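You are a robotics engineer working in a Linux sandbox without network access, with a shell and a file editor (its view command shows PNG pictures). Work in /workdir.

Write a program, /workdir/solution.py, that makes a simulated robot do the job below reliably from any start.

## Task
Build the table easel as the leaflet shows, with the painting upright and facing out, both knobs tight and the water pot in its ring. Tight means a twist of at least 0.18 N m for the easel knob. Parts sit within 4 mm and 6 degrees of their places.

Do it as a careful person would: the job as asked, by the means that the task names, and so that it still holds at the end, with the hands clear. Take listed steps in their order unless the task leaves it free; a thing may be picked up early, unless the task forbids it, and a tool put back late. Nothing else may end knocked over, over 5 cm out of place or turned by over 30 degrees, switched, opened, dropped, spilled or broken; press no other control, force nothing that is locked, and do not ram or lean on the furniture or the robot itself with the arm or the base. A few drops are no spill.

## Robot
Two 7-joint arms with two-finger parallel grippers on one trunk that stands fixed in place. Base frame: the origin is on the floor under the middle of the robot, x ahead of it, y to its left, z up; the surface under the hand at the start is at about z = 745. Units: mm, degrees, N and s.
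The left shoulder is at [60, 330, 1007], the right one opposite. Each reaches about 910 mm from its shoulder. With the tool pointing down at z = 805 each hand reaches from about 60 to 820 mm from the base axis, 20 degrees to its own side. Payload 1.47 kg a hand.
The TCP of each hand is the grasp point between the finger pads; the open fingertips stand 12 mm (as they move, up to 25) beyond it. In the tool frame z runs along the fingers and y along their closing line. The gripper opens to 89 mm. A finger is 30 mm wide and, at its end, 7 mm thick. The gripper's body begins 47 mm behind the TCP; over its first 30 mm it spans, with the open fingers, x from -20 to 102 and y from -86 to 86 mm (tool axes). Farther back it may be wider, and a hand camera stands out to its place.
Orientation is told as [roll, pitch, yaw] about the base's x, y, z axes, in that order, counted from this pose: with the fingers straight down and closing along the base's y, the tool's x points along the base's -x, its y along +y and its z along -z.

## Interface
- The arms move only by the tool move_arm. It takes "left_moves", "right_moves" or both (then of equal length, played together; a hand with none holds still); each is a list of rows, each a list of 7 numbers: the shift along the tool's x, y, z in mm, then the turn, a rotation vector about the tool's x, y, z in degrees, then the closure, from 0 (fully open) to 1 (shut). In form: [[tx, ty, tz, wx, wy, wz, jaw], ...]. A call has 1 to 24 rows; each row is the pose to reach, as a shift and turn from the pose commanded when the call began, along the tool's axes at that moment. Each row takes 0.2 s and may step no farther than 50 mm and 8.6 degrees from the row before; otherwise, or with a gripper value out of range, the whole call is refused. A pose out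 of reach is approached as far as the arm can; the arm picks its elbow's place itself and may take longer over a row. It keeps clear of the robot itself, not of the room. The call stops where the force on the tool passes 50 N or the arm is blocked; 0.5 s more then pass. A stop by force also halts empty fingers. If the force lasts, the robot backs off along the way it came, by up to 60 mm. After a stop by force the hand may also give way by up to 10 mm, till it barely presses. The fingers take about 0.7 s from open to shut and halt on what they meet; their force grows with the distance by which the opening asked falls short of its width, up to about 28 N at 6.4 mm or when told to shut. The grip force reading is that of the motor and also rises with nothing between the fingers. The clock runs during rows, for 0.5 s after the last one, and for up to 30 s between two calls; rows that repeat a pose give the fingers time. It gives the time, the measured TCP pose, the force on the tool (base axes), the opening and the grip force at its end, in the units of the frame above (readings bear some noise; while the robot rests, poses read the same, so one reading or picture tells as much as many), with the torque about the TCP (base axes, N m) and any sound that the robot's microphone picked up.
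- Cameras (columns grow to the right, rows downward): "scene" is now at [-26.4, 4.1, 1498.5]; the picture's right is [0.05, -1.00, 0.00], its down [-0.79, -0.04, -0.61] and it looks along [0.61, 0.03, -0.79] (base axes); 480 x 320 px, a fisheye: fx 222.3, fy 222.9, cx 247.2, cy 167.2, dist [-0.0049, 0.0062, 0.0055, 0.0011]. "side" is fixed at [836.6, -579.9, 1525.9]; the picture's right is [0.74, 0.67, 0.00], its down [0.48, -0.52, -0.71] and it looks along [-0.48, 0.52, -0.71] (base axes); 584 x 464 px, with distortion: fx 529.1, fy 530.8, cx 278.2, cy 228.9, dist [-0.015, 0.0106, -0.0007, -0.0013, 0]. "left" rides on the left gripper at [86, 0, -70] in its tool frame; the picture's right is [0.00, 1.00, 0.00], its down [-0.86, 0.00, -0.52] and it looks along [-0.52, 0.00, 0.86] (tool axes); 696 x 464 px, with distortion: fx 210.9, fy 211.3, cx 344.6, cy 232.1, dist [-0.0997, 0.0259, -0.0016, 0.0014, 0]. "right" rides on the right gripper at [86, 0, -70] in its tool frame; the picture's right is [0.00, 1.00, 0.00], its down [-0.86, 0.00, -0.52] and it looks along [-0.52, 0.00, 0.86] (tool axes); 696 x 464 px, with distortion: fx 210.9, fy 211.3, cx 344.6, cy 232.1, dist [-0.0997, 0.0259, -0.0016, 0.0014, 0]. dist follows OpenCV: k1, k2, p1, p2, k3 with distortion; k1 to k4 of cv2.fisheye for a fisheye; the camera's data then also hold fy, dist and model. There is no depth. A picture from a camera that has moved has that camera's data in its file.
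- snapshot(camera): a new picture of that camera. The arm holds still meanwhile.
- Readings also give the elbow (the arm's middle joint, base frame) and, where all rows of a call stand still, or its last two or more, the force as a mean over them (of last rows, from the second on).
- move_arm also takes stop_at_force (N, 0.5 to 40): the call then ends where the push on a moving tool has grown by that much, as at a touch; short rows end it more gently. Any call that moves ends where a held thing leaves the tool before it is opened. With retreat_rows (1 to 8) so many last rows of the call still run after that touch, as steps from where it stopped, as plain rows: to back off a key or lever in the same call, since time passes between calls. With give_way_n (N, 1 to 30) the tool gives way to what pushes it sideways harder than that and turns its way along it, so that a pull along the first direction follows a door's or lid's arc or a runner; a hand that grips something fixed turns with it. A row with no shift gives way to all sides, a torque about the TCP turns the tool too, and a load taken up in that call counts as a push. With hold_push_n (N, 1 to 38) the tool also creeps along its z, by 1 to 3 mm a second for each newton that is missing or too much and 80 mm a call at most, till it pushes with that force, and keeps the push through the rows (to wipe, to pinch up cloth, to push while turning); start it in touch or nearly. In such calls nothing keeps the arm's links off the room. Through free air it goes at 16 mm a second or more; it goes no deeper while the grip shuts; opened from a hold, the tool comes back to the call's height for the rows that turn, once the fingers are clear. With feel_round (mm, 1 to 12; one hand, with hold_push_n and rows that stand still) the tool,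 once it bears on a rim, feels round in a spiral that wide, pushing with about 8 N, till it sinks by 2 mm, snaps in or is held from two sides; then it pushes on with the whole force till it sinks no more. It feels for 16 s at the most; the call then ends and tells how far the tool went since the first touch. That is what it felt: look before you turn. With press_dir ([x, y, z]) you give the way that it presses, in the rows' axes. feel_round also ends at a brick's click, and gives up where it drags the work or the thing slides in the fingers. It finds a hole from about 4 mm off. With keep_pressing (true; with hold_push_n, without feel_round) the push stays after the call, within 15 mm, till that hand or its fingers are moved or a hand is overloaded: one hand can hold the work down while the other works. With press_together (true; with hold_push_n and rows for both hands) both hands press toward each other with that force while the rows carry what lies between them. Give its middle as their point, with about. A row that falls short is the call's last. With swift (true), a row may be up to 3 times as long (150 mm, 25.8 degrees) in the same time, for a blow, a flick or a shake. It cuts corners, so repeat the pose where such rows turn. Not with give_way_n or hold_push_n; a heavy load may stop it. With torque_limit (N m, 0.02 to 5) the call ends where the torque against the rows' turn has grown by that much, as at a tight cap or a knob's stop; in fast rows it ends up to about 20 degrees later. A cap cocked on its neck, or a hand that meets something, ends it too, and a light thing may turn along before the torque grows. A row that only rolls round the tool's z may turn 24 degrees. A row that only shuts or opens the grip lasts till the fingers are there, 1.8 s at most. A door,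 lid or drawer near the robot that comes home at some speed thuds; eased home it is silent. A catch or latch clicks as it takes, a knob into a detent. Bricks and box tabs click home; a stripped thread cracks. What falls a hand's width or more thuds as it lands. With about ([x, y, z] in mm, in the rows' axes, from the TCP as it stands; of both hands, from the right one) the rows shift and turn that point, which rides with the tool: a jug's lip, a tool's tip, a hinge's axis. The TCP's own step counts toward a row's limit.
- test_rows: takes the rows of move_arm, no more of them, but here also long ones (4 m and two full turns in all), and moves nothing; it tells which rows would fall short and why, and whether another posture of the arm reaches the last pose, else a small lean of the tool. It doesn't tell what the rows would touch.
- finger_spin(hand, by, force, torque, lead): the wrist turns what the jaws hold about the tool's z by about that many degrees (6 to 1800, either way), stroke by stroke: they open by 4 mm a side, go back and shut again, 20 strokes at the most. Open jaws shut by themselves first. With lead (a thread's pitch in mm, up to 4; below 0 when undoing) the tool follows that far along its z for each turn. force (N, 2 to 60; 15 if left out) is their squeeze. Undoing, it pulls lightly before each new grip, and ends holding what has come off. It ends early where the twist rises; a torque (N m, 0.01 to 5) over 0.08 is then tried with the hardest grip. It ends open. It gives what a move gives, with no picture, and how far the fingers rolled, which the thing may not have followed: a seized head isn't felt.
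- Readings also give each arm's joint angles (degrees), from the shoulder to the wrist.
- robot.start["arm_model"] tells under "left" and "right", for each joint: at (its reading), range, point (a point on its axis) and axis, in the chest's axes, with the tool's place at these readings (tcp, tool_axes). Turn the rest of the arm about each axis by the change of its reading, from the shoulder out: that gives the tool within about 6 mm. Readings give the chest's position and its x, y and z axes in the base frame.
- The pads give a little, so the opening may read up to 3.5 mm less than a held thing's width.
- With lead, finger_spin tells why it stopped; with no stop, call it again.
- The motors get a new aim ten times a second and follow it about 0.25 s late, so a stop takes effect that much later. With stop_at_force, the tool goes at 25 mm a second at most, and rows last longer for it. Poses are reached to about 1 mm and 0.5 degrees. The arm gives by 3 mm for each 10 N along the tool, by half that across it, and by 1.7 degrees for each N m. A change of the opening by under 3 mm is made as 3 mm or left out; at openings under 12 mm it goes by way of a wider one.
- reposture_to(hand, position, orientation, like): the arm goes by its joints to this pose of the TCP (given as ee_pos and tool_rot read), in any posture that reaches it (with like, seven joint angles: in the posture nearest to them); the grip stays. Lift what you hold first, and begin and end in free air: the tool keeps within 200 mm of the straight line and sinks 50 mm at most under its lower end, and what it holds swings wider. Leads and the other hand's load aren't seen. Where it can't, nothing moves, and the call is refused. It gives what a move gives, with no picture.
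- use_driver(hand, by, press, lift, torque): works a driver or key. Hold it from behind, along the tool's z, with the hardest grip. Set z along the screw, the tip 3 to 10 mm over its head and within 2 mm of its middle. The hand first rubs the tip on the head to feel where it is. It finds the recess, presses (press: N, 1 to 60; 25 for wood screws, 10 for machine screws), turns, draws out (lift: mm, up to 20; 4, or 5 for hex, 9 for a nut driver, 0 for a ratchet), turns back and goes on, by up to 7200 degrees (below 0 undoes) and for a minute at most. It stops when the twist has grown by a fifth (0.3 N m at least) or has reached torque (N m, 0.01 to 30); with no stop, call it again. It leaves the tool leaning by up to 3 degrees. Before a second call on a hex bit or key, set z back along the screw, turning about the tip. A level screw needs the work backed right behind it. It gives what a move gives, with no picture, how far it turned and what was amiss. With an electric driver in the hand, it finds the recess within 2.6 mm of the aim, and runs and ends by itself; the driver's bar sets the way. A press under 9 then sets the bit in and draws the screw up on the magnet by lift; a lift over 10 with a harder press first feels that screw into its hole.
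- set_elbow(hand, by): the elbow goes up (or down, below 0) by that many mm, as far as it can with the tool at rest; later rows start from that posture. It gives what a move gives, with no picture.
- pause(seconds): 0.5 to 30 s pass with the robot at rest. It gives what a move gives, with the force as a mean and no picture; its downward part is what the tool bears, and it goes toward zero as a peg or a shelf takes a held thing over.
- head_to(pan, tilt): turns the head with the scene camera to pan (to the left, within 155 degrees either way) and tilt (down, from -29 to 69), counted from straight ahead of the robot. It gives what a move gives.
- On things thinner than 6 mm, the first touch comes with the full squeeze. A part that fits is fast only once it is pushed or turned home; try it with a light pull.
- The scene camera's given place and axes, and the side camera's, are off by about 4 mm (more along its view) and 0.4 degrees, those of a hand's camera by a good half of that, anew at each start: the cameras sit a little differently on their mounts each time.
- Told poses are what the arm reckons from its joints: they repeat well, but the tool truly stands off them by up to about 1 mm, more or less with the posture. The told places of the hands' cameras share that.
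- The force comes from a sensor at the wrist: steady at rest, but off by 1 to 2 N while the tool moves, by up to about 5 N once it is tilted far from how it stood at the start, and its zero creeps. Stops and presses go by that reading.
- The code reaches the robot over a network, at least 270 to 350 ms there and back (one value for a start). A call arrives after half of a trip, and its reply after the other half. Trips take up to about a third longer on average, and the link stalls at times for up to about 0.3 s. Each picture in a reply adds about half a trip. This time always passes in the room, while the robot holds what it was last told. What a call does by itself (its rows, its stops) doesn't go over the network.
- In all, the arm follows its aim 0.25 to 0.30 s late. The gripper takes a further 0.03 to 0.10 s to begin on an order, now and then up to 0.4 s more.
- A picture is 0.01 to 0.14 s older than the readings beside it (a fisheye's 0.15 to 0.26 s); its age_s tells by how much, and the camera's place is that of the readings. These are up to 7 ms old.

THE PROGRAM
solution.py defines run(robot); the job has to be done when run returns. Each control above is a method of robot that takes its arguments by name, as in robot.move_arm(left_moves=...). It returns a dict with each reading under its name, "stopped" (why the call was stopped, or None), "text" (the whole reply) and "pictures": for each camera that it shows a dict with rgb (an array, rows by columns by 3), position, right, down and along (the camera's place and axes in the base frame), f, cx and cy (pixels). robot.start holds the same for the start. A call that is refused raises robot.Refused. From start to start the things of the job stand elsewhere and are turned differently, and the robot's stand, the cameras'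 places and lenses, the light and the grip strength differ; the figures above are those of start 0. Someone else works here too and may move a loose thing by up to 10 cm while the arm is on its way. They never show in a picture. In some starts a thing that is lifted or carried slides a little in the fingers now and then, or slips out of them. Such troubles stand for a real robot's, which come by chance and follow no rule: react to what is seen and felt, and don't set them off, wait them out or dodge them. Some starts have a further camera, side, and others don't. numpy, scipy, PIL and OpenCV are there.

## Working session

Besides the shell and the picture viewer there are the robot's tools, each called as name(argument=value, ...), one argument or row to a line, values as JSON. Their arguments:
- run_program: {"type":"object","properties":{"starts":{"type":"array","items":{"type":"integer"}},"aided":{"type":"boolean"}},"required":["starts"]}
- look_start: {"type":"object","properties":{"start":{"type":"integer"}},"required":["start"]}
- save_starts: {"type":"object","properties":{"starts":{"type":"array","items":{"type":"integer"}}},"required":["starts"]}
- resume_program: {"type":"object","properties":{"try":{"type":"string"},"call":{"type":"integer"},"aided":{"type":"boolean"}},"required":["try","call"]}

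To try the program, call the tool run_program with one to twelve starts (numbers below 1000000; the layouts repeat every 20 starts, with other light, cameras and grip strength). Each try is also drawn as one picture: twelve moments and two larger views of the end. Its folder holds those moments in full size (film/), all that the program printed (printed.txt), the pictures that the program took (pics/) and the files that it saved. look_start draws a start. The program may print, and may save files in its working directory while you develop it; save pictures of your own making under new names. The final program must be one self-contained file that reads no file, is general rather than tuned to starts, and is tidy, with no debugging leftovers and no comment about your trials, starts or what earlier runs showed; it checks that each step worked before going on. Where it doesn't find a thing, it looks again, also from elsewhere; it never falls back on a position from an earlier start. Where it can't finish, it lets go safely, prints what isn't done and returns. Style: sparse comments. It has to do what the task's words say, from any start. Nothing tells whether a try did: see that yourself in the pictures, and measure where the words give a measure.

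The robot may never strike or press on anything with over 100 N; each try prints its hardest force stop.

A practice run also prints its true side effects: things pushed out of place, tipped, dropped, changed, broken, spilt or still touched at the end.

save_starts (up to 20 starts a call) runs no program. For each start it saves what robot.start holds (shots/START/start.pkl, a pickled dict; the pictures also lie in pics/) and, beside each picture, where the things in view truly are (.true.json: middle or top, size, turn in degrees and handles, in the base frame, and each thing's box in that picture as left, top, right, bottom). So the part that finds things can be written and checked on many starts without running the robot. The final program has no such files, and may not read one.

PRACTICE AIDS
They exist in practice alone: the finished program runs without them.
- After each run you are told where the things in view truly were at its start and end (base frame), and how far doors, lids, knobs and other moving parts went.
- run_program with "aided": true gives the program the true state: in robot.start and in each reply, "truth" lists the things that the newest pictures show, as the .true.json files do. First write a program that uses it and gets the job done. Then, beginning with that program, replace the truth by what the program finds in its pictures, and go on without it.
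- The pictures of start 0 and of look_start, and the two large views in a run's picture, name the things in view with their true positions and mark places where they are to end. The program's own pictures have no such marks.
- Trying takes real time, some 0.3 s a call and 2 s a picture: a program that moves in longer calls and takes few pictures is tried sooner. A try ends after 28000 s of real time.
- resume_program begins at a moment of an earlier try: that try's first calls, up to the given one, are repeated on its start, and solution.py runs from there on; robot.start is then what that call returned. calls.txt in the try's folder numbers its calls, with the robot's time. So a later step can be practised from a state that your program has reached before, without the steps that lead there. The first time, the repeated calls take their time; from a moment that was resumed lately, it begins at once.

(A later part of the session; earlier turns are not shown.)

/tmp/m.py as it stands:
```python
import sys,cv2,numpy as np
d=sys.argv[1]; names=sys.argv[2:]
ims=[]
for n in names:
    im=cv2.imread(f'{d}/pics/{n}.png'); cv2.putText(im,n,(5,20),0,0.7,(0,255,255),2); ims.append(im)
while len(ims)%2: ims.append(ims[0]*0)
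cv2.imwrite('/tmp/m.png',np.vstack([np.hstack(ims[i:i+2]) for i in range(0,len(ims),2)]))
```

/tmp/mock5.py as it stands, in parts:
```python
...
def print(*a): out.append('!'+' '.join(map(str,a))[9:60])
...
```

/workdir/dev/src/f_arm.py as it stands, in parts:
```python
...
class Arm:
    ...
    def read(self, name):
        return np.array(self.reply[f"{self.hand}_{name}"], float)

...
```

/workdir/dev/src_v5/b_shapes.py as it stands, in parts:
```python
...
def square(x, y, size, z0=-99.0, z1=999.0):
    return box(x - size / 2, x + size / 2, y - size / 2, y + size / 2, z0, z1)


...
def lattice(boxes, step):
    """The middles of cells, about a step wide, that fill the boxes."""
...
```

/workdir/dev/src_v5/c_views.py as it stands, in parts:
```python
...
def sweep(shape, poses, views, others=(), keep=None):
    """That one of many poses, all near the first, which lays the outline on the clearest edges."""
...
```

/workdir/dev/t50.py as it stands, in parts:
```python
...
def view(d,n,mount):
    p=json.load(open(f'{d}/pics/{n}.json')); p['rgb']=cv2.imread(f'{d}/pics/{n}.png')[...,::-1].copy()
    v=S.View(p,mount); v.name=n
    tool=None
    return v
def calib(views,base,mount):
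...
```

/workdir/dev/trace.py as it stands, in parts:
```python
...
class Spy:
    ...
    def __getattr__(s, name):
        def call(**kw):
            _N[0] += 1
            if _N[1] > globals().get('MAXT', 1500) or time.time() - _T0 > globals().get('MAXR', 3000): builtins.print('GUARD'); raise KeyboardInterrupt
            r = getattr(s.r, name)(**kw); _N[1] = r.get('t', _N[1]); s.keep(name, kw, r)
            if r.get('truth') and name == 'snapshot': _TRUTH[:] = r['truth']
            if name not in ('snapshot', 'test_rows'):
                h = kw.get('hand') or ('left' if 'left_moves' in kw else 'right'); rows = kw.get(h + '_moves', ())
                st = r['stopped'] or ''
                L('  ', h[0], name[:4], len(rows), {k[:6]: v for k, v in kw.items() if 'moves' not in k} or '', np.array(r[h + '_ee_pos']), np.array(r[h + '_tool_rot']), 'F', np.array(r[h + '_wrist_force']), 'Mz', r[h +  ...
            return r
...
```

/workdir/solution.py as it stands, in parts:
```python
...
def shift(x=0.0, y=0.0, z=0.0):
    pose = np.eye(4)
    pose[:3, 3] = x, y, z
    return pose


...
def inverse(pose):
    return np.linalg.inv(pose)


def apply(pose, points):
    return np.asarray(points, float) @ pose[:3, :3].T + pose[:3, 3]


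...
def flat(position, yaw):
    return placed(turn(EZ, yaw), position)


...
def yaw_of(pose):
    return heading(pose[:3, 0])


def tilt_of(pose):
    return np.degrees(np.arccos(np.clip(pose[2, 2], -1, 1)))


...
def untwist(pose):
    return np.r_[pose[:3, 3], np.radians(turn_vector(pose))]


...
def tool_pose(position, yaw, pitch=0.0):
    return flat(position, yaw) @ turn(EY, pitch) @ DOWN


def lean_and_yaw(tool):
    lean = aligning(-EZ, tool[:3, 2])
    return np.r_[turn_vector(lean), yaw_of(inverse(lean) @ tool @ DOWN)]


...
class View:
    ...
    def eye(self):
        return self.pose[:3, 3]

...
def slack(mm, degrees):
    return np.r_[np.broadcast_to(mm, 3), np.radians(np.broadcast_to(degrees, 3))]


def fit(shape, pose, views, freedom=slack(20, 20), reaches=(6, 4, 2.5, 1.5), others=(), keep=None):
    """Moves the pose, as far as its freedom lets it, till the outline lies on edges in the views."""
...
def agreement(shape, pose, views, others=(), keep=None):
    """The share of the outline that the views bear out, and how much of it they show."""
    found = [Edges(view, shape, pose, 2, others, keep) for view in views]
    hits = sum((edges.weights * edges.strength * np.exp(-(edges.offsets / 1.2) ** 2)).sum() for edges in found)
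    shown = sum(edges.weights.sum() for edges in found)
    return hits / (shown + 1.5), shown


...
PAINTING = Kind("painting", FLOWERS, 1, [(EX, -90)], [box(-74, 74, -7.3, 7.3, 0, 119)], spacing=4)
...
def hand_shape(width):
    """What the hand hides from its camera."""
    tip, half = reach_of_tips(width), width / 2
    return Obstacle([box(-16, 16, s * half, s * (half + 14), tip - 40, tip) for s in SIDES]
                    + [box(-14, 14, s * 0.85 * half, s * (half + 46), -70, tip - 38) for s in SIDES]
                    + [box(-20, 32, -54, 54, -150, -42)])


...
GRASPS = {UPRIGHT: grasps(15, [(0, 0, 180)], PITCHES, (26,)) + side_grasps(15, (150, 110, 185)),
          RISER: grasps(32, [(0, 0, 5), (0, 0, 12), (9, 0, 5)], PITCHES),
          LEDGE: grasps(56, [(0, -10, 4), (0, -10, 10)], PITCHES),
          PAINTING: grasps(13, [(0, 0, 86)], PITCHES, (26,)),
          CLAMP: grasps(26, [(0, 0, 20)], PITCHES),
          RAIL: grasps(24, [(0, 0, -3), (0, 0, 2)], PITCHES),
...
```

```bash
cd /workdir; cat > dev/t51.py <<'E'
from t50 import *
np.set_printoptions(suppress=True,precision=2)
d='runs/043_start365'; mount=[np.eye(4)]
base=S.flat([526,-74,745],-96)
base=calib([view(d,f'{n:03d}_right',mount) for n in (33,36,38,41,43)],base,mount)
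CAM=np.eye(4); CAM[:3,:3]=S.Rotation.from_matrix(np.array([[0,1,0],[-.856,0,-.517],[-.517,0,.856]]).T).as_matrix(); CAM[:3,3]=[86,0,-70]
def tool(v): return v.told@S.inverse(CAM)
vs=[view(d,f'{n:03d}_right',mount) for n in (216,218,220)]
p0=S.fit(S.PAINTING,S.flat([629,-305,753],-90),vs)
for n in (220,225,227,229,231,241,243):
    v=view(d,f'{n:03d}_right',mount); t=tool(v)
    print(n,'tool',t[:3,3],S.lean_and_yaw(t),'in base',(S.inverse(base)@t)[:3,3])
v=view(d,'225_right',mount); t=tool(v); hold=S.inverse(t)@p0
print('hold',hold[:3,3])
for n in (225,227,229,231):
    v=view(d,f'{n:03d}_right',mount); t=tool(v)
    p=S.fit(S.PAINTING,t@hold,[v],S.SLIDING,(5,3,1.5),[(S.hand_shape(13),t)])
    print(n,S.untwist(S.inverse(t@hold)@p),S.agreement(S.PAINTING,p,[v],[(S.hand_shape(13),t)]),'mid in base',S.apply(S.inverse(base)@p,S.PAINTING.middle),S.apply(S.inverse(base)@t@hold,S.PAINTING.middle))
E
cd /workdir; PYTHONPATH=dev python3 dev/t51.py; sed -n 1530,1588p solution.py; sed -n 955,1035p solution.py; grep -n "SLIDING" solution.py | head -3
```

```text
    def inspect(self, thing, step):
        """Looks closely at the thing with the hand that is likely to take it."""
        for _ in range(2):
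            middle, (_, arm, grasp, alike, _) = thing.middle, self.plan(thing, step)
            views = self.locate(arm, thing, lean_and_yaw(thing.pose @ alike @ grasp.pose)[3])
            if length(thing.middle - middle) < 50:
                break
        return views

    def fetch(self, thing, step, views):
        """Picks the thing up for the step, or lays it where it can be picked up for it."""
        kind, others = thing.kind, outlines(self.standing(thing))
        cost, arm, grasp, alike, ready = self.plan(thing, step)
        if cost >= 100:
            raise Mishap(f"no hand can get at the {kind.name}")
        thing.pose, arm.opening = thing.pose @ alike, grasp.opening
        self.travel(arm, thing.pose @ grasp.pose @ shift(z=-65))
        views = views + [arm.look()]
        thing.pose = levelled(best_fit(kind, [thing.pose], views, others, slack(3, 3)), views, others).pose
        if likeness(kind, thing.pose, views[-1:], others)[0] < 0.4 * thing.merit:
            raise Mishap(f"the {kind.name} has moved")
        tool = thing.pose @ grasp.pose
        arm.go(tool @ shift(z=-55))
        arm.go(tool, step=5, stop_at_force=5)
        if distance(arm.pose, tool) < 4:
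            arm.grip(0)
        held = abs(arm.read("width") + 0.5 - grasp.width) < (3.5 if ready else 7)
        if held:
            stray = shift(*(inverse(tool) @ arm.pose)[:3, 3] * [1, 0, 1])
            clearness = arm.take(thing, inverse(grasp.pose @ stray), others)
            held = clearness > 0.6 * thing.merit or kind.radius < SMALL or thing.failed_grasps
        if not held:
            arm.let_go(grasp.opening, arm.aim @ shift(z=-65))
            thing.failed_grasps.append(tool)
            raise Mishap(f"the fingers missed the {kind.name}")
        thing.fallen, thing.failed_grasps = False, []
        self.lift(arm)
        if not ready:
            self.lay_ready(arm)

    def lift(self, arm):
        """Lifts the load clear of what is round it. If it slides instead, it is put back."""
        kind, start, hold, width = arm.load.kind, arm.aim, arm.hold, arm.read("width")
        slants = np.r_[[EZ], circle(0.6, 1)][:1 if kind in (UPRIGHT, PAINTING) else None]
        heights, lifts = np.arange(0, 250, 10), []
        for slant in slants:
            way = np.array([shift(*height * slant) @ start for height in heights])
            gaps = np.minimum(self.gaps(arm, way, self.cover(arm))[0].min(1), 6)
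            end = np.argmax((heights > 30 + 0.4 * kind.radius) * (1 + (gaps > 0)))
            narrowing = (np.maximum.accumulate(gaps) - gaps)[:end].max()
            lifts.append((narrowing + 6 * length(slant[:2]) + 20 * (arm.posture(way[:end])[2].max() >= 1), way[end]))
        arm.go(min(lifts, key=lambda lift: lift[0])[1], step=12)
        arm.look()
        if abs(arm.read("width") - width) > 3 or distance(hold, arm.hold) > 20:
            arm.go(start, step=3, stop_at_force=2.5)
            arm.load.fallen = True
            arm.let_go(width + 20, arm.aim @ shift(z=-50))
            raise Mishap(f"the {kind.name} slid in the fingers")

    def call(self, control, **arguments):
        try:
            self.reply = control(**arguments)
        except self.robot.Refused as refusal:
            raise Mishap(f"a move of the {self.hand} arm was refused") from refusal

    def unwind(self):
        """In free air: turns the shoulder back if it has swung round, and raises the elbow."""
        with contextlib.suppress(Mishap):
            if abs(self.read("joint angles")[2]) > 90 and not self.load:
                self.call(self.robot.reposture_to, hand=self.hand, position=self.read("ee_pos").tolist(),
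                          orientation=self.read("tool_rot").tolist(), like=EASY_POSTURE)
                self.aim = self.pose
        with contextlib.suppress(Mishap):
            if abs(self.read("joint angles")[2]) > 20:
                self.call(self.robot.set_elbow, hand=self.hand, by=300)

    def play(self, poses, **limits):
        """Runs through the poses, a row each. Tells whether it was stopped on the way."""
        for first in range(0, len(poses), 24):
            start, batch = self.aim, poses[first:first + 24]
            steps = [inverse(start) @ pose for pose in batch]
            rows = np.array([[*step[:3, 3], *turn_vector(step), 1 - self.opening / OPEN] for step in steps])
            self.call(self.robot.move_arm, **{self.hand + "_moves": rows.tolist()}, **limits)
            self.aim, stopped = batch[-1], self.reply["stopped"]
            if stopped and "row's line" in stopped:
                way = (self.aim - start)[:3, 3]
                self.aim = blend(start, self.aim, (self.pose - start)[:3, 3] @ way / (way @ way + 1e-6))
            if distance(self.aim, self.pose) > 6 or angle_between(self.aim, self.pose) > 4:
                self.aim, stopped = self.pose, True
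            elif stopped and "row's line" not in stopped:
                self.aim = self.pose
            if self.load:
                self.check_grip()
            if stopped:
                return True
        return False

    def check_grip(self):
        """An upright that slides down in the fingers may be caught by its stud."""
        if "left the tool" in str(self.reply["stopped"]):
            self.call(self.robot.pause, seconds=0.5)
        load, width = self.load, self.read("width")
        if width < 3:
            self.load, pose = None, self.pose @ self.hold
            load.pose, load.fallen = raised(pose, TABLE + 8 - load.kind.lowest(pose)), True
            raise Mishap(f"the {load.kind.name} slipped out of the fingers")
        drop = 221 - apply(inverse(self.hold), reach_of_tips(width) * EZ)[2]
        if load.kind is UPRIGHT and width < 12 and drop > 20:
            self.hold, self.sighting = self.hold @ shift(z=-drop), self.sighting @ shift(z=-drop)
            raise Mishap("the upright has slid in the fingers")

    def go(self, *goals, step=40.0, **limits):
        poses = [self.aim]
        for goal in goals:
            start = poses[-1]
            count = int(max(distance(start, goal) / step, angle_between(start, goal) / 8)) + 1
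            poses += [blend(start, goal, (i + 1) / count) for i in range(count)]
        return self.play(poses[1:], **limits)

    def put(self, *goals, **limits):
        """Takes the load through these poses."""
        return self.go(*[goal @ inverse(self.hold) for goal in goals], **limits)

    def feel(self, goal, force=2.5, step=2.0):
        """Takes the load toward the goal till it touches. Tells how far above the goal it ends."""
        self.put(goal, step=step, stop_at_force=force)
        return (self.pose @ self.hold - goal)[2, 3]

    def spin(self, by, step, sink=0.0, **limits):
        """Sinks along the tool's z, then rolls round it."""
        start = self.aim @ shift(z=sink)
        return self.play([start @ turn(EZ, angle) for angle in np.linspace(0, by, int(abs(by) / step) + 2)], **limits)

    def grip(self, opening):
        if opening and self.load:
            self.load.pose, self.load = self.pose @ self.hold, None
        self.opening = min(opening, OPEN)
        self.play([self.aim])

    def let_go(self, opening, *retreat):
864:SLIDING = slack([3, 0.3, 3], [0.3, 2, 0.3])
1043:        pose = fit(thing.kind, self.pose @ hold, [view], SLIDING, (5, 3, 1.5), others)
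1070:                starts = [fit(kind, slide(drop, pivot) @ before, [view], 1.7 * SLIDING, (12, 7), hand)Traceback (most recent call last):
  File "/workdir/dev/t51.py", line 1, in <module>
    from t50 import *
  File "/workdir/dev/t50.py", line 1, in <module>
    import sys,json,glob,os,types,numpy as np,cv2
ModuleNotFoundError: No module named 'cv2'
```

```bash
cd /workdir; python3 dev/t51.py
```

```text
220 tool [ 628.68 -306.79  927.02] [ 0.01  0.06  0.   90.23] in base [220.86 125.2  183.06]
225 tool [ 628.78 -305.98  862.33] [ 0.02  0.04  0.   90.25] in base [220.04 125.22 118.38]
227 tool [ 628.44 -306.09  931.71] [ 0.01  0.08  0.   90.24] in base [220.19 124.89 187.76]
229 tool [422.11 -23.22 946.78] [ 0.26  0.01  0.   83.64] in base [ -40.82 -108.48  202.83]
231 tool [472.91 -67.82 960.45] [-0.24  0.01  0.   83.64] in base [ -1.48 -53.51 216.49]
241 tool [518.32 -71.78 990.4 ] [-0.    0.02  0.   84.64] in base [ -2.04  -7.93 246.44]
243 tool [409.28 -60.61 990.44] [ 0.03  0.04  0.   84.18] in base [  -2.34 -117.55  246.48]
hold [ -0.    -0.73 109.73]
225 [-1.93 -0.01 -3.9  -0.    0.01  0.  ] (np.float64(0.41586204630530865), np.float64(50.21342294238757)) mid in base [219.01 125.42  64.25] [220.32 125.52  68.14]
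227 [-1.28 -0.1  -7.39  0.   -0.   -0.  ] (np.float64(0.6168492655962596), np.float64(49.64992445850204)) mid in base [219.   124.84 130.13] [220.48 125.16 137.52]
229 [ 0.86  0.2  -2.05 -0.01 -0.    0.  ] (np.float64(0.4219502107484784), np.float64(51.05331052787275)) mid in base [ -40.02 -107.66  150.53] [ -40.71 -108.2   152.59]
231 [ 0.01  0.12 -3.09 -0.   -0.    0.  ] (np.float64(0.4494985741663326), np.float64(51.23309190697466)) mid in base [ -0.99 -52.76 163.17] [ -0.94 -53.19 166.26]
```

```bash
cd /workdir; awk '$2>230 && $2<440' runs/043_start360/calls.txt | tr '\n' ';' | sed 's/ s / /g; s/move_arm/m/g; s/snapshot/S/g'; echo; ls runs/043_start360/pics | grep png | sed -n 38,90p | tr '\n' ' '; echo; echo;  awk '$2>440 && $2<720' runs/043_start364/calls.txt | tr '\n' ';' | sed 's/ s / /g; s/move_arm/m/g; s/snapshot/S/g'; echo; ls runs/043_start364/pics | grep png | sed -n 75,125p | tr '\n' ' '
```

```text
85 230.4 S;86 232.9 m;87 233.2 S;88 236.7 m;89 237.0 S;90 238.5 m;91 238.8 S;92 240.6 m;93 243.6 m;94 244.8 m;95 246.3 m;96 248.0 m;97 249.7 m;98 252.7 m;99 254.0 m;100 256.1 m;101 256.5 S;102 258.4 m;103 258.7 S;104 264.2 m;105 264.6 S;106 266.5 m;107 266.8 S;108 273.7 m;109 274.0 S;110 275.5 m;111 279.0 m;112 280.5 m;113 280.8 S;114 282.9 m;115 283.3 S;116 290.1 m;117 292.6 m;118 292.9 S;119 295.7 m;120 296.1 S;121 298.3 m;122 298.6 S;123 300.4 m;124 303.1 m;125 305.7 m;126 307.0 m;127 309.7 m;128 310.1 S;129 311.9 m;130 312.3 S;131 319.0 m;132 319.3 S;133 321.4 m;134 321.8 S;135 326.1 m;136 326.4 S;137 327.8 m;138 330.8 m;139 331.9 m;140 333.5 m;141 340.5 m;142 342.2 m;143 342.5 S;144 344.4 m;145 344.7 S;146 349.1 m;147 349.4 S;148 351.0 m;149 354.1 m;150 355.1 m;151 356.8 m;152 364.2 m;153 365.9 m;154 366.3 S;155 368.2 m;156 368.6 S;157 373.6 m;158 374.0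 S;159 375.4 m;160 378.6 m;161 379.9 m;162 380.2 S;163 382.4 m;164 382.7 S;165 389.9 m;166 391.6 m;167 391.9 S;168 395.6 m;169 399.4 m;170 400.7 m;171 402.2 m;172 406.1 m;173 406.5 S;174 408.4 m;175 408.8 S;176 413.5 m;177 413.9 S;178 415.3 m;179 418.5 m;180 420.0 m;181 420.4 S;182 422.5 m;183 422.9 S;184 429.1 m;185 430.4 m;186 430.8 S;187 432.8 m;188 433.1 S;189 434.6 m;190 434.9 S;191 436.7 m;192 439.6 m;
112_left.png 123_left.png 126_left.png 128_left.png 130_left.png 133_left.png 137_left.png 139_left.png 143_left.png 145_left.png 147_left.png 154_left.png 156_left.png 158_left.png 160_left.png 163_left.png 170_left.png 173_left.png 175_left.png 183_left.png 185_left.png 187_left.png 191_left.png 193_left.png 197_left.png 203_left.png 205_left.png 208_left.png 212_left.png 214_left.png 217_left.png 219_left.png 221_left.png 228_left.png 230_left.png 232_left.png 234_left.png 236_left.png 241_left.png 243_left.png 245_left.png 247_left.png 249_left.png 256_left.png 258_left.png 262_right.png 264_right.png 266_right.png 271_right.png 273_right.png 276_right.png 278_right.png 288_right.png 

205 440.1 m;206 442.0 m;207 443.4 m;208 446.2 m;209 448.0 m;210 449.2 m;211 451.3 m;212 451.6 S;213 453.5 m;214 453.8 S;215 458.8 m;216 459.2 S;217 461.2 m;218 461.5 S;219 464.9 m;220 465.2 S;221 466.7 m;222 470.0 m;223 471.4 m;224 471.8 S;225 474.1 m;226 474.5 S;227 477.5 m;228 477.9 S;229 479.9 m;230 480.2 S;231 482.4 m;232 482.8 S;233 484.4 m;234 487.2 m;235 489.0 m;236 490.3 m;237 492.2 m;238 493.3 m;239 494.6 m;240 496.5 m;241 497.6 m;242 498.9 m;243 501.1 m;244 502.2 m;245 503.5 m;246 505.5 m;247 506.5 m;248 507.8 m;249 510.0 m;250 511.1 m;251 512.3 m;252 514.4 m;253 515.4 m;254 516.7 m;255 518.4 m;256 518.7 S;257 520.8 m;258 521.1 S;259 522.6 m;260 522.9 S;261 524.5 m;262 527.5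 m;263 528.5 m;264 530.0 m;265 532.0 m;266 533.1 m;267 534.4 m;268 536.6 m;269 537.7 m;270 539.0 m;271 541.3 m;272 542.4 m;273 543.7 m;274 545.8 m;275 546.9 m;276 548.1 m;277 550.3 m;278 551.4 m;279 552.7 m;280 554.9 m;281 556.0 m;282 557.3 m;283 563.9 m;284 565.8 m;285 566.2 S;286 571.0 m;287 574.7 m;288 576.0 m;289 577.6 m;290 579.5 m;291 579.9 S;292 581.7 m;293 582.1 S;294 588.7 m;295 589.1 S;296 590.6 m;297 594.0 m;298 595.2 m;299 595.6 S;300 598.0 m;301 598.3 S;302 604.4 m;303 605.8 m;304 606.1 S;305 608.2 m;306 608.5 S;307 610.8 m;308 611.1 S;309 612.8 m;310 615.6 m;311 618.5 m;312 620.9 m;313 622.2 m;314 624.5 m;315 624.9 S;316 626.8 m;317 627.2 S;318 634.0 m;319 638.5 m;320 638.8 S;321 641.4 m;322 641.9 S;323 648.7 m;324 650.4 m;325 650.7 S;326 652.2 m;327 655.5 m;328 656.9 m;329 657.2 S;330 660.4 m;331 660.7 S;332 666.7 m;333 671.6 m;334 672.0 S;335 674.6 m;336 674.9 S;337 677.1 m;338 677.5 S;339 679.1 m;340 682.0 m;341 684.9 m;342 686.2 m;343 687.7 m;344 688.0 S;345 689.9 m;346 690.2 S;347 696.2 m;348 697.9 set_elbow;349 701.9 m;350 702.2 S;351 704.9 m;352 705.2 S;353 713.0 m;354 713.4 S;355 714.8 m;356 717.8 m;357 719.3 m;358 719.7 S;
233_right.png 235_right.png 237_right.png 247_right.png 249_right.png 251_right.png 253_right.png 255_right.png 260_right.png 262_right.png 264_right.png 266_right.png 268_right.png 294_right.png 296_right.png 298_right.png 324_right.png 331_right.png 333_right.png 335_right.png 339_right.png 341_right.png 345_right.png 347_right.png 349_right.png 356_right.png 358_right.png 362_left.png 364_left.png 367_left.png 371_left.png 373_left.png 376_left.png 379_left.png 381_left.png 387_left.png 389_left.png 393_right.png 395_right.png 398_right.png 402_right.png 404_right.png 406_right.png 408_right.png 410_right.png 495_right.png 497_right.png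 499_right.png 501_right.png 503_right.png 507_right.png 
```

```bash
cd /workdir; python3 /tmp/m.py runs/043_start364 260_right 262_right 266_right 268_right 298_right 324_right; cp /tmp/m.png /tmp/m1.png; python3 /tmp/m.py runs/043_start360 173_left 175_left 185_left 187_left 193_left 197_left;
```

```text
(no output)
```

View /tmp/m1.png

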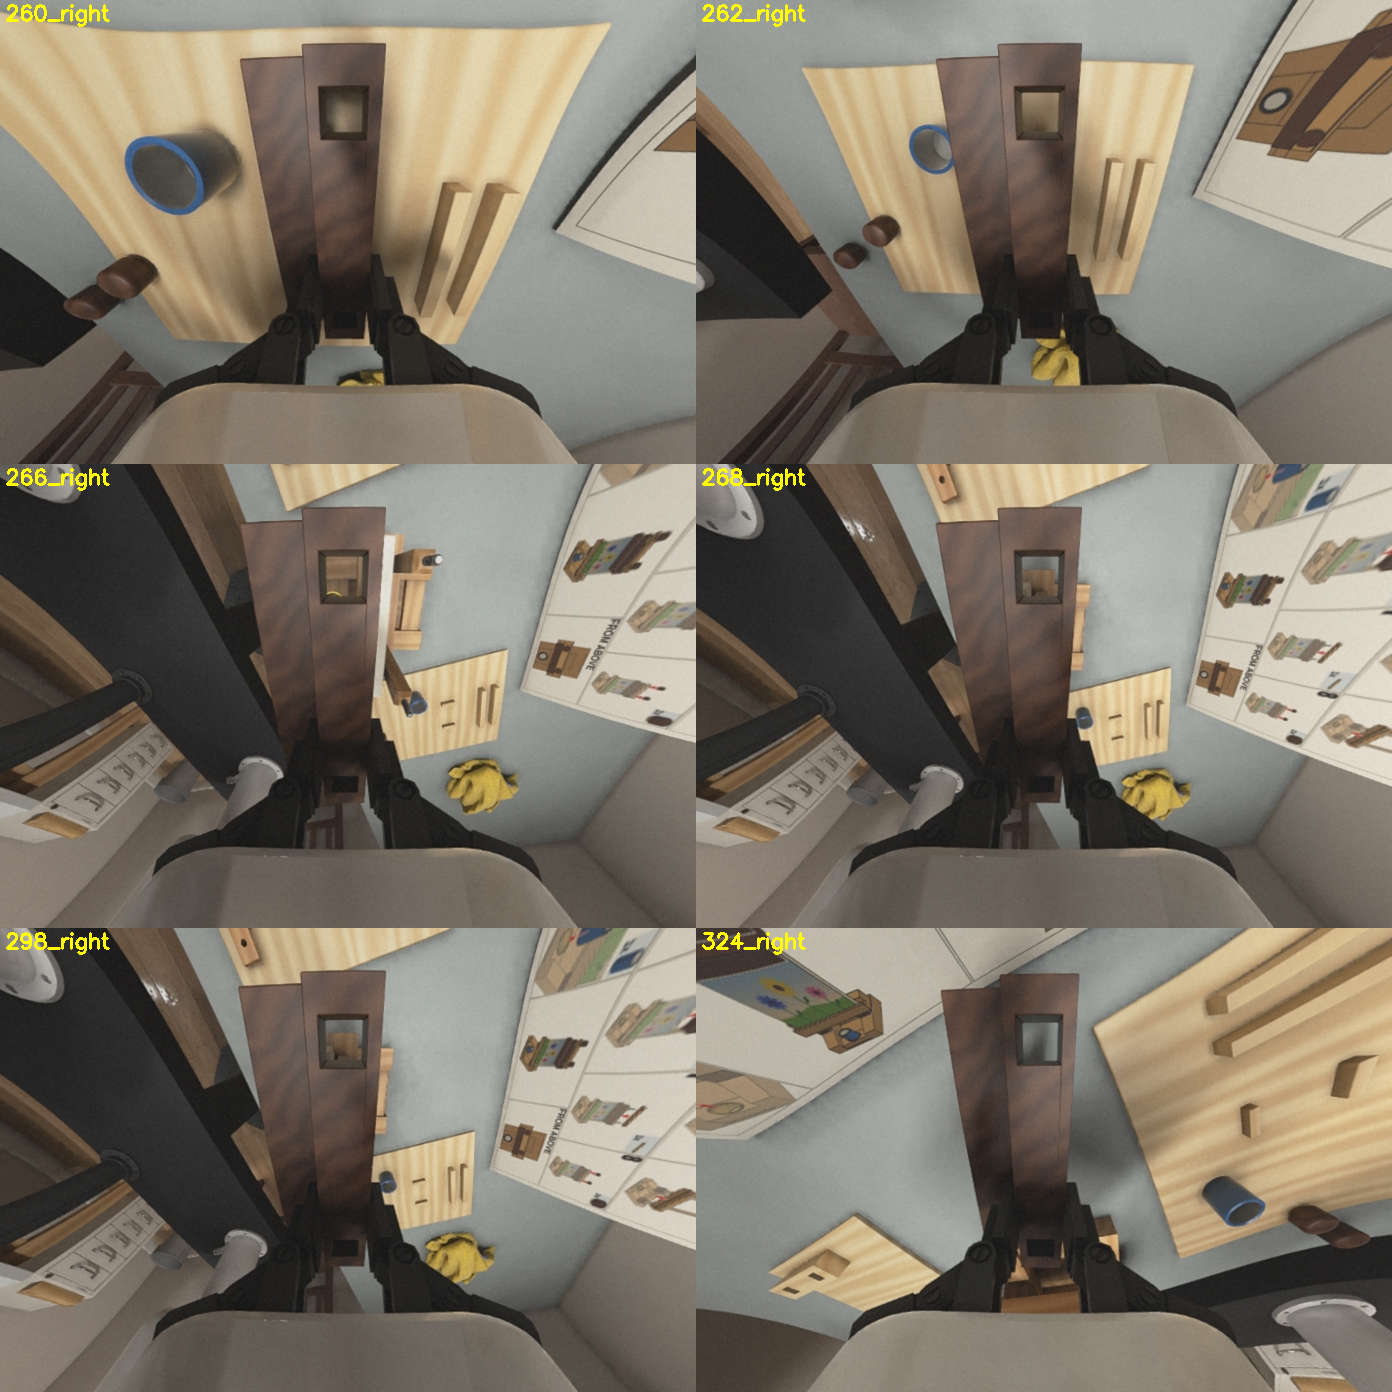

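```bash
cd /workdir; ls runs/043_start364/pics | grep png | head -22 | tr '\n' ' '; cat > dev/t52.py <<'E'
from t50 import *
np.set_printoptions(suppress=True,precision=2)
d='runs/043_start364'; mount=[np.eye(4)]
names=sorted(os.path.basename(f)[:-5] for f in glob.glob(d+'/pics/*_right.json'))
base=S.flat([446,12,745],-105)
base=calib([view(d,n,mount) for n in names[5:10]],base,mount); print(names[5:10],base[:3,3],S.yaw_of(base),S.untwist(mount[0]))
CAM=np.eye(4); CAM[:3,:3]=S.Rotation.from_matrix(np.array([[0,1,0],[-.856,0,-.517],[-.517,0,.856]]).T).as_matrix(); CAM[:3,3]=[86,0,-70]
def tool(v): return v.told@S.inverse(CAM)
print(S.GRASPS[S.CLAMP][0].pose)
for n in (260,262,264,266,268,294,296,298,324,339,341,345,347,349):
    v=view(d,f'{n:03d}_right',mount); t=tool(v); H=[(S.hand_shape(26),t)]
    best=None
    for yaw in (0,180):
      for dx in (-12,-6,0,6,12):
        h=S.inverse(S.tool_pose([0,0,28],yaw))
        p=S.fit(S.CLAMP,t@S.shift(dx)@h,[v],S.slack(10,5),(12,8,5,3,1.5),H); a=S.agreement(S.CLAMP,p,[v],H)
        if best is None or a[0]>best[0][0]: best=a,p
    a,p=best
    q=S.inverse(base)@p
    print(n,'tool in clamp',(S.inverse(p)@t)[:3,3],'tilt',round(S.tilt_of(p),1),np.round(a,2),'clamp in base',q[:3,3],round(S.yaw_of(q),1))
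vs=[view(d,f'{n:03d}_right',mount) for n in (264,266,268)]
E
python3 dev/t52.py; sed -n 1392,1482p solution.py
```

```text
000_left.png 000_right.png 000_scene.png 000_side.png 011_left.png 013_left.png 016_left.png 018_left.png 023_right.png 026_right.png 028_right.png 031_right.png 034_right.png 037_right.png 039_right.png 042_right.png 044_right.png 050_left.png 053_left.png 055_left.png 058_left.png 060_left.png ['034_right', '037_right', '039_right', '042_right', '044_right'] [447.28  11.78 743.9 ] -105.20106786196544 [ 0.48 -0.17 -1.48  0.   -0.   -0.  ]
[[-1.    0.    0.   -0.  ]
 [ 0.    1.    0.    0.  ]
 [-0.    0.   -1.   44.85]
 [ 0.    0.    0.    1.  ]]
260 tool in clamp [-0.95 -0.19 42.64] tilt 1.3 [  0.47 140.39] clamp in base [224.73 192.77  12.94] 16.3
262 tool in clamp [ 1.74 -0.02 44.96] tilt 0.6 [  0.5 155.5] clamp in base [220.77 190.92  80.32] 15.8
264 tool in clamp [-10.39  -0.96  41.22] tilt 10.2 [  0.26 134.11] clamp in base [ 31.3   74.53 270.82] 179.9
266 tool in clamp [-10.29   1.62  34.61] tilt 1.2 [  0.28 148.12] clamp in base [ 29.44 -39.21 277.04] 179.4
268 tool in clamp [-12.81   1.26  36.69] tilt 2.3 [  0.23 153.63] clamp in base [-13.94  14.82 276.94] 178.9
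294 tool in clamp [ 4.43 -2.34 26.92] tilt 6.6 [  0.24 137.58] clamp in base [ 37.5   68.09 284.78] 0.1
296 tool in clamp [14.5  -1.44 36.48] tilt 1.8 [  0.3  165.56] clamp in base [ 23.85 -40.94 275.75] -0.9
298 tool in clamp [-14.56   1.28  36.38] tilt 1.7 [  0.25 167.12] clamp in base [-15.53  16.06 275.87] 179.0
324 tool in clamp [ 2.6  -0.03 45.68] tilt 2.2 [  0.5  153.15] clamp in base [ 18.89 189.9   51.5 ] -104.8
339 tool in clamp [-0.54  0.15 44.91] tilt 8.3 [  0.67 158.83] clamp in base [ 19.6  219.36  -5.01] -105.4
341 tool in clamp [ 2.61 -1.49 42.94] tilt 10.5 [  0.25 152.82] clamp in base [ 20.74 219.56  66.64] -104.3
345 tool in clamp [ 4.43 -2.65 34.73] tilt 9.1 [  0.25 154.84] clamp in base [ 34.85  65.86 283.2 ] -0.2
347 tool in clamp [ 4.06 -2.49 36.97] tilt 6.2 [  0.29 152.45] clamp in base [ 35.34 -42.98 281.57] -0.5
349 tool in clamp [ 4.31 -2.76 35.62] tilt 8.6 [  0.25 154.73] clamp in base [ -3.47  10.69 283.13] -0.4
def grasps(width, places, pitches, margins=(20, 11)):
    """Grasps across a part's y. A place is x, y and the height down to which the fingers reach."""
    found = []
    for (i, (x, y, z)), pitch, yaw, (j, margin) in itertools.product(enumerate(places), pitches, (0, 180),
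                                                                     enumerate(margins)):
        height = z + 15 * (np.cos(np.radians(pitch)) + abs(np.sin(np.radians(pitch))))
        pose = tool_pose([x, y, height], yaw, pitch) @ shift(z=15 - reach_of_tips(width))
        found.append(Grasp(pose, width, width + margin, 1.2 * i + 0.8 * j + abs(pitch) / 25))
    return found


def rolling_grasps(kind, quarters):
    width = np.ptp(kind.bounds[:, 1])
    return [Grasp(tool_pose(kind.middle, 0, 90 * quarters + pitch) @ shift(z=5 - reach_of_tips(width)),
                  width, width + margin, abs(pitch) / 25 + (margin < 20))
            for pitch in (0, -15, 15) for margin in (20, 11)]


def side_grasps(width, heights):
    """Grasps for a post that lies on the table."""
    return [Grasp(tool_pose([0, 0, z], 0, pitch) @ turn(EZ, yaw) @ shift(z=beyond - reach_of_tips(width)),
                  width, width + 20, 4.0)
            for z in heights for pitch, beyond in ((50, -5), (65, -1), (80, 3)) for yaw in (0, 180)]


def lying(kind, face, lean=(0, 0, 0)):
    rest = turn(lean) @ FACES[face]
    return shift(*-apply(rest, kind.middle)[:2], -kind.lowest(rest)) @ rest


def best_face(kind, tool, width):
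    """The least that is left to do once the hand has set the thing down, and on which face that is."""
    balls, choices = hand_balls(width), []
    for face, rolls in enumerate((1, 0, 9, 0, 0, 0) if kind is UPRIGHT else (0, 1, 2, 1, 2, 2)):
        pose = lying(kind, face) @ tool
        too_low = (apply(pose, balls[:, :3])[:, 2] < balls[:, 3] + np.where(balls[:, 3] > 20, 22, -4)).any()
        choices.append((20 * too_low + (1 if kind.radius < SMALL else rolls) + (1 + pose[2, 2]) / 4, face))
    return min(choices)


@functools.cache
def spare_grasps(kind, face, lean=(0, 0, 0)):
    """Grasps all over a thing that lies on that face, to shift it or to turn it over."""
    found, cells = [], lattice(kind.hull, 2)
    for yaw in range(0, 360, 90):
        frame = turn(EZ, yaw) @ lying(kind, face, lean)
        points = apply(frame, cells)
        low, high = points.min(0) - 1, points.max(0) + 1
        places = [*lattice([box(low[0], high[0], 0, 0, 0, high[2])], 27)] + [high[2] * EZ] * bool(kind.radius < SMALL)
        for place, pitch in itertools.product(places if high[1] - low[1] < 68 else [], range(-75, 76, 15)):
            beyond = min(7, (place[2] - 1.5 - 15 * abs(np.sin(np.radians(pitch)))) / np.cos(np.radians(pitch)))
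            tips = tool_pose(place, 0, pitch) @ shift(z=beyond)
            x, y, z = apply(inverse(tips), points).T
            held = y[(np.abs(x) < 14) & (np.abs(z + 16) < 15)]
            if beyond < -3 or not len(held) or np.ptp(held) < 7:
                continue
            width, area = np.ptp(held) + 2, 2 * min((held < held.min() + 3.9).sum(), (held > held.max() - 3.9).sum())
            tool = inverse(frame) @ tips @ shift(0, (held.min() + held.max()) / 2, -reach_of_tips(width))
            balls = hand_balls(width + 20)
            if area > 60 and (gap_to(kind.hull, apply(tool, balls[:, :3])) > balls[:, 3] + 3).all():
                cost = (8 * best_face(kind, tool, width)[0] + length(place - (low + high) / 2) / 25 + abs(pitch) / 40
                        + 400 / area)
                found += [Grasp(tool, width, width + margin, cost + extra) for margin, extra in ((20, 0), (10, 1))]
    return sorted(found, key=lambda grasp: grasp.cost)


def rescue_grasps(kind, face, up):
    """Sets of grasps, each more far-fetched than the last. With leeway, the fingers make their own room."""
    small, lean = kind.radius < SMALL, tuple(turn_vector(aligning(apply(FACES[face], up), EZ)))
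    special = rolling_grasps(kind, face) if face and small else BY_THE_WALL if kind is RISER else []
    yield special + spare_grasps(kind, face)
    for way in [lean, *circle(18, 0, 4 * small)]:
        yield spare_grasps(kind, face, tuple(way))
    for leeway in (16, 30):
        yield [grasp._replace(leeway=leeway) for grasp in spare_grasps(kind, face, lean)]


FACES = [turn(EY, -90 * quarters) for quarters in range(4)] + [turn(EX, 90), turn(EX, -90)]
PITCHES = (0, -12, 12, -25, 25)
BY_THE_WALL = [grasp._replace(pose=about((0, 12, 19), turn(EX, roll)) @ grasp.pose, cost=grasp.cost + abs(roll) / 4)
               for grasp in grasps(8, [(0, 12, 16)], (38, -38, 52, -52), (7,)) for roll in (0, -16, 16)]
GRASPS = {UPRIGHT: grasps(15, [(0, 0, 180)], PITCHES, (26,)) + side_grasps(15, (150, 110, 185)),
          RISER: grasps(32, [(0, 0, 5), (0, 0, 12), (9, 0, 5)], PITCHES),
          LEDGE: grasps(56, [(0, -10, 4), (0, -10, 10)], PITCHES),
          PAINTING: grasps(13, [(0, 0, 86)], PITCHES, (26,)),
          CLAMP: grasps(26, [(0, 0, 20)], PITCHES),
          RAIL: grasps(24, [(0, 0, -3), (0, 0, 2)], PITCHES),
          KNOB: grasps(28, [(0, 0, 6), (0, 0, 11)], (0,)),
          POT: grasps(34, [(0, 0, 18)], (0, -15, 15, -25, 25, 35))}
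```

```bash
cd /workdir; cat > dev/t53.py <<'E'
exec(open('/workdir/dev/t52.py').read().split("print(S.GRASPS")[0])
def V(n):
    v=view(d,f'{n:03d}_right',mount); return v
vs=[V(n) for n in (251,253,255)]
p0=S.fit(S.CLAMP,S.flat([559,-253,755.5],-89),vs); print('clamp',p0[:3,3],S.yaw_of(p0),S.tilt_of(p0),S.agreement(S.CLAMP,p0,vs))
t=tool(V(260)); hold=S.inverse(t)@p0; print('tool in clamp',S.inverse(hold)[:3,3])
for n in (260,262,264,266,268,294,296,298,324,345,347,349,356):
    v=V(n); t=tool(v); H=[(S.hand_shape(26),t)]
    q=S.inverse(base)@t@hold
    print(n,'tool in base',(S.inverse(base)@t)[:3,3],S.lean_and_yaw(S.inverse(base)@t),'clamp',q[:3,3],np.round(S.agreement(S.CLAMP,t@hold,[v],H),2))
for group in ((264,266,268),(294,296,298),(345,347,349),(247,249)):
    vs=[V(n) for n in group]
    for v in vs:
        t=tool(v); v.blockers=[(S.hand_shape(26),t,2.5)]+([(S.CLAMP,t@hold,2.5)] if group[0]>260 else [])
    b=S.fit(S.BASE,base,vs,S.slack([5,5,2],[.05,.05,3]),others=[(S.PAINTING,base@S.shift(0,-8,62)),(S.LEDGE,base@S.shift(0,14,50))])
    print(group,'base',(S.inverse(base)@b)[:3,3],S.yaw_of(S.inverse(base)@b),S.agreement(S.BASE,b,vs))
    for s in (-1,1):
        foot=np.array([55*s,14,6.]); offs=sorted(S.lattice([S.square(0,0,13,0,0)],0.52),key=S.length)
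        pose=S.sweep(S.STUD,[base@S.shift(*foot+o) for o in offs],vs)
        pose=S.fit(S.STUD,pose,vs,S.slack([1,1,.3],[.01,.01,2]),(1.5,1.5))
        print('   stud',S.apply(S.inverse(base)@pose,[0,0,237.5]),np.round(S.agreement(S.STUD,pose,vs),2))
E
python3 dev/t53.py;  python3 /tmp/m.py runs/043_start364 264_right 294_right 296_right 345_right 347_right 349_right
```

```text
['034_right', '037_right', '039_right', '042_right', '044_right'] [447.28  11.78 743.9 ] -105.20106786196544 [ 0.48 -0.17 -1.48  0.   -0.   -0.  ]
clamp [ 559.64 -253.82  755.41] -89.18808275853772 4.6109436189546 (np.float64(0.11256031489885251), np.float64(623.263813358853))
tool in clamp [ 0.87 17.6  42.77]
260 tool in base [223.1  191.74  55.55] [-0.13  0.14  0.   15.75] clamp [226.84 178.07  11.51] [  0.01 209.14]
262 tool in base [222.45 191.84 125.27] [-0.14  0.05  0.   15.75] clamp [226.26 178.17  81.24] [  0.02 209.14]
264 tool in base [ 39.49  68.52 312.11] [-0.14  0.06  0.   -0.46] clamp [ 39.35  54.31 268.09] [  0.03 209.14]
266 tool in base [ 39.18 -41.44 311.78] [-0.15  0.08  0.   -0.47] clamp [ 39.01 -55.66 267.76] [  0.02 209.14]
268 tool in base [  0.3   13.2  313.08] [-0.12  0.08  0.   -0.48] clamp [  0.14  -0.99 269.06] [  0.03 209.14]
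294 tool in base [ 40.48  68.5  312.  ] [ 0.07  0.07  0.   -0.47] clamp [ 40.33  54.45 267.93] [  0.02 209.14]
296 tool in base [ 39.06 -41.71 311.96] [-0.04 -0.04  0.   -0.62] clamp [ 38.96 -55.84 267.92] [  0.02 209.14]
298 tool in base [  0.05  14.33 311.81] [-0.04 -0.07  0.   -0.61] clamp [ -0.03   0.2  267.76] [  0.03 209.14]
324 tool in base [ 18.93 188.97  97.24] [  -0.08    0.08    0.   -104.83] clamp [  5.24 192.51  53.2 ] [  0.01 209.14]
345 tool in base [ 39.46  68.69 317.89] [-0.25 -0.06  0.   -0.42] clamp [ 39.42  54.39 273.9 ] [  0.06 209.14]
347 tool in base [ 38.81 -41.51 318.66] [-0.23 -0.04  0.   -0.43] clamp [ 38.75 -55.79 274.66] [  0.05 209.14]
349 tool in base [  0.63  13.24 318.79] [-0.24 -0.06  0.   -0.45] clamp [  0.58  -1.04 274.79] [  0.07 209.14]
356 tool in base [  0.1   12.87 317.97] [-0.05 -0.25  0.   -0.44] clamp [  0.2   -1.27 273.93] [  0.08 209.14]
(264, 266, 268) base [-0.7  -1.09  0.16] -0.5786517220081498 (np.float64(0.28376104607784475), np.float64(443.5001175740915))
   stud [-55.08   9.69 243.5 ] [ 0.21 71.36]
   stud [ 54.68  11.79 243.52] [ 0.34 41.  ]
(294, 296, 298) base [-0.62 -1.09  0.43] -0.48633782727588776 (np.float64(0.29244793075999875), np.float64(444.05220290603086))
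   stud [-55.29  13.04 243.5 ] [ 0.31 75.68]
   stud [ 54.23  11.86 243.53] [ 0.39 33.95]
(345, 347, 349) base [-0.34 -1.02  0.44] -0.5111593915502746 (np.float64(0.4150760870751494), np.float64(440.06631996050214))
   stud [-54.91  13.13 243.5 ] [ 0.53 71.07]
   stud [ 55.76  12.83 243.48] [ 0.31 40.87]
(247, 249) base [-0.58 -1.12  0.03] -0.5179307416205574 (np.float64(0.4414963925398119), np.float64(546.3710559611452))
   stud [-55.14  12.96 243.59] [  0.58 110.86]
   stud [ 55.03  12.48 243.53] [ 0.46 26.13]
```

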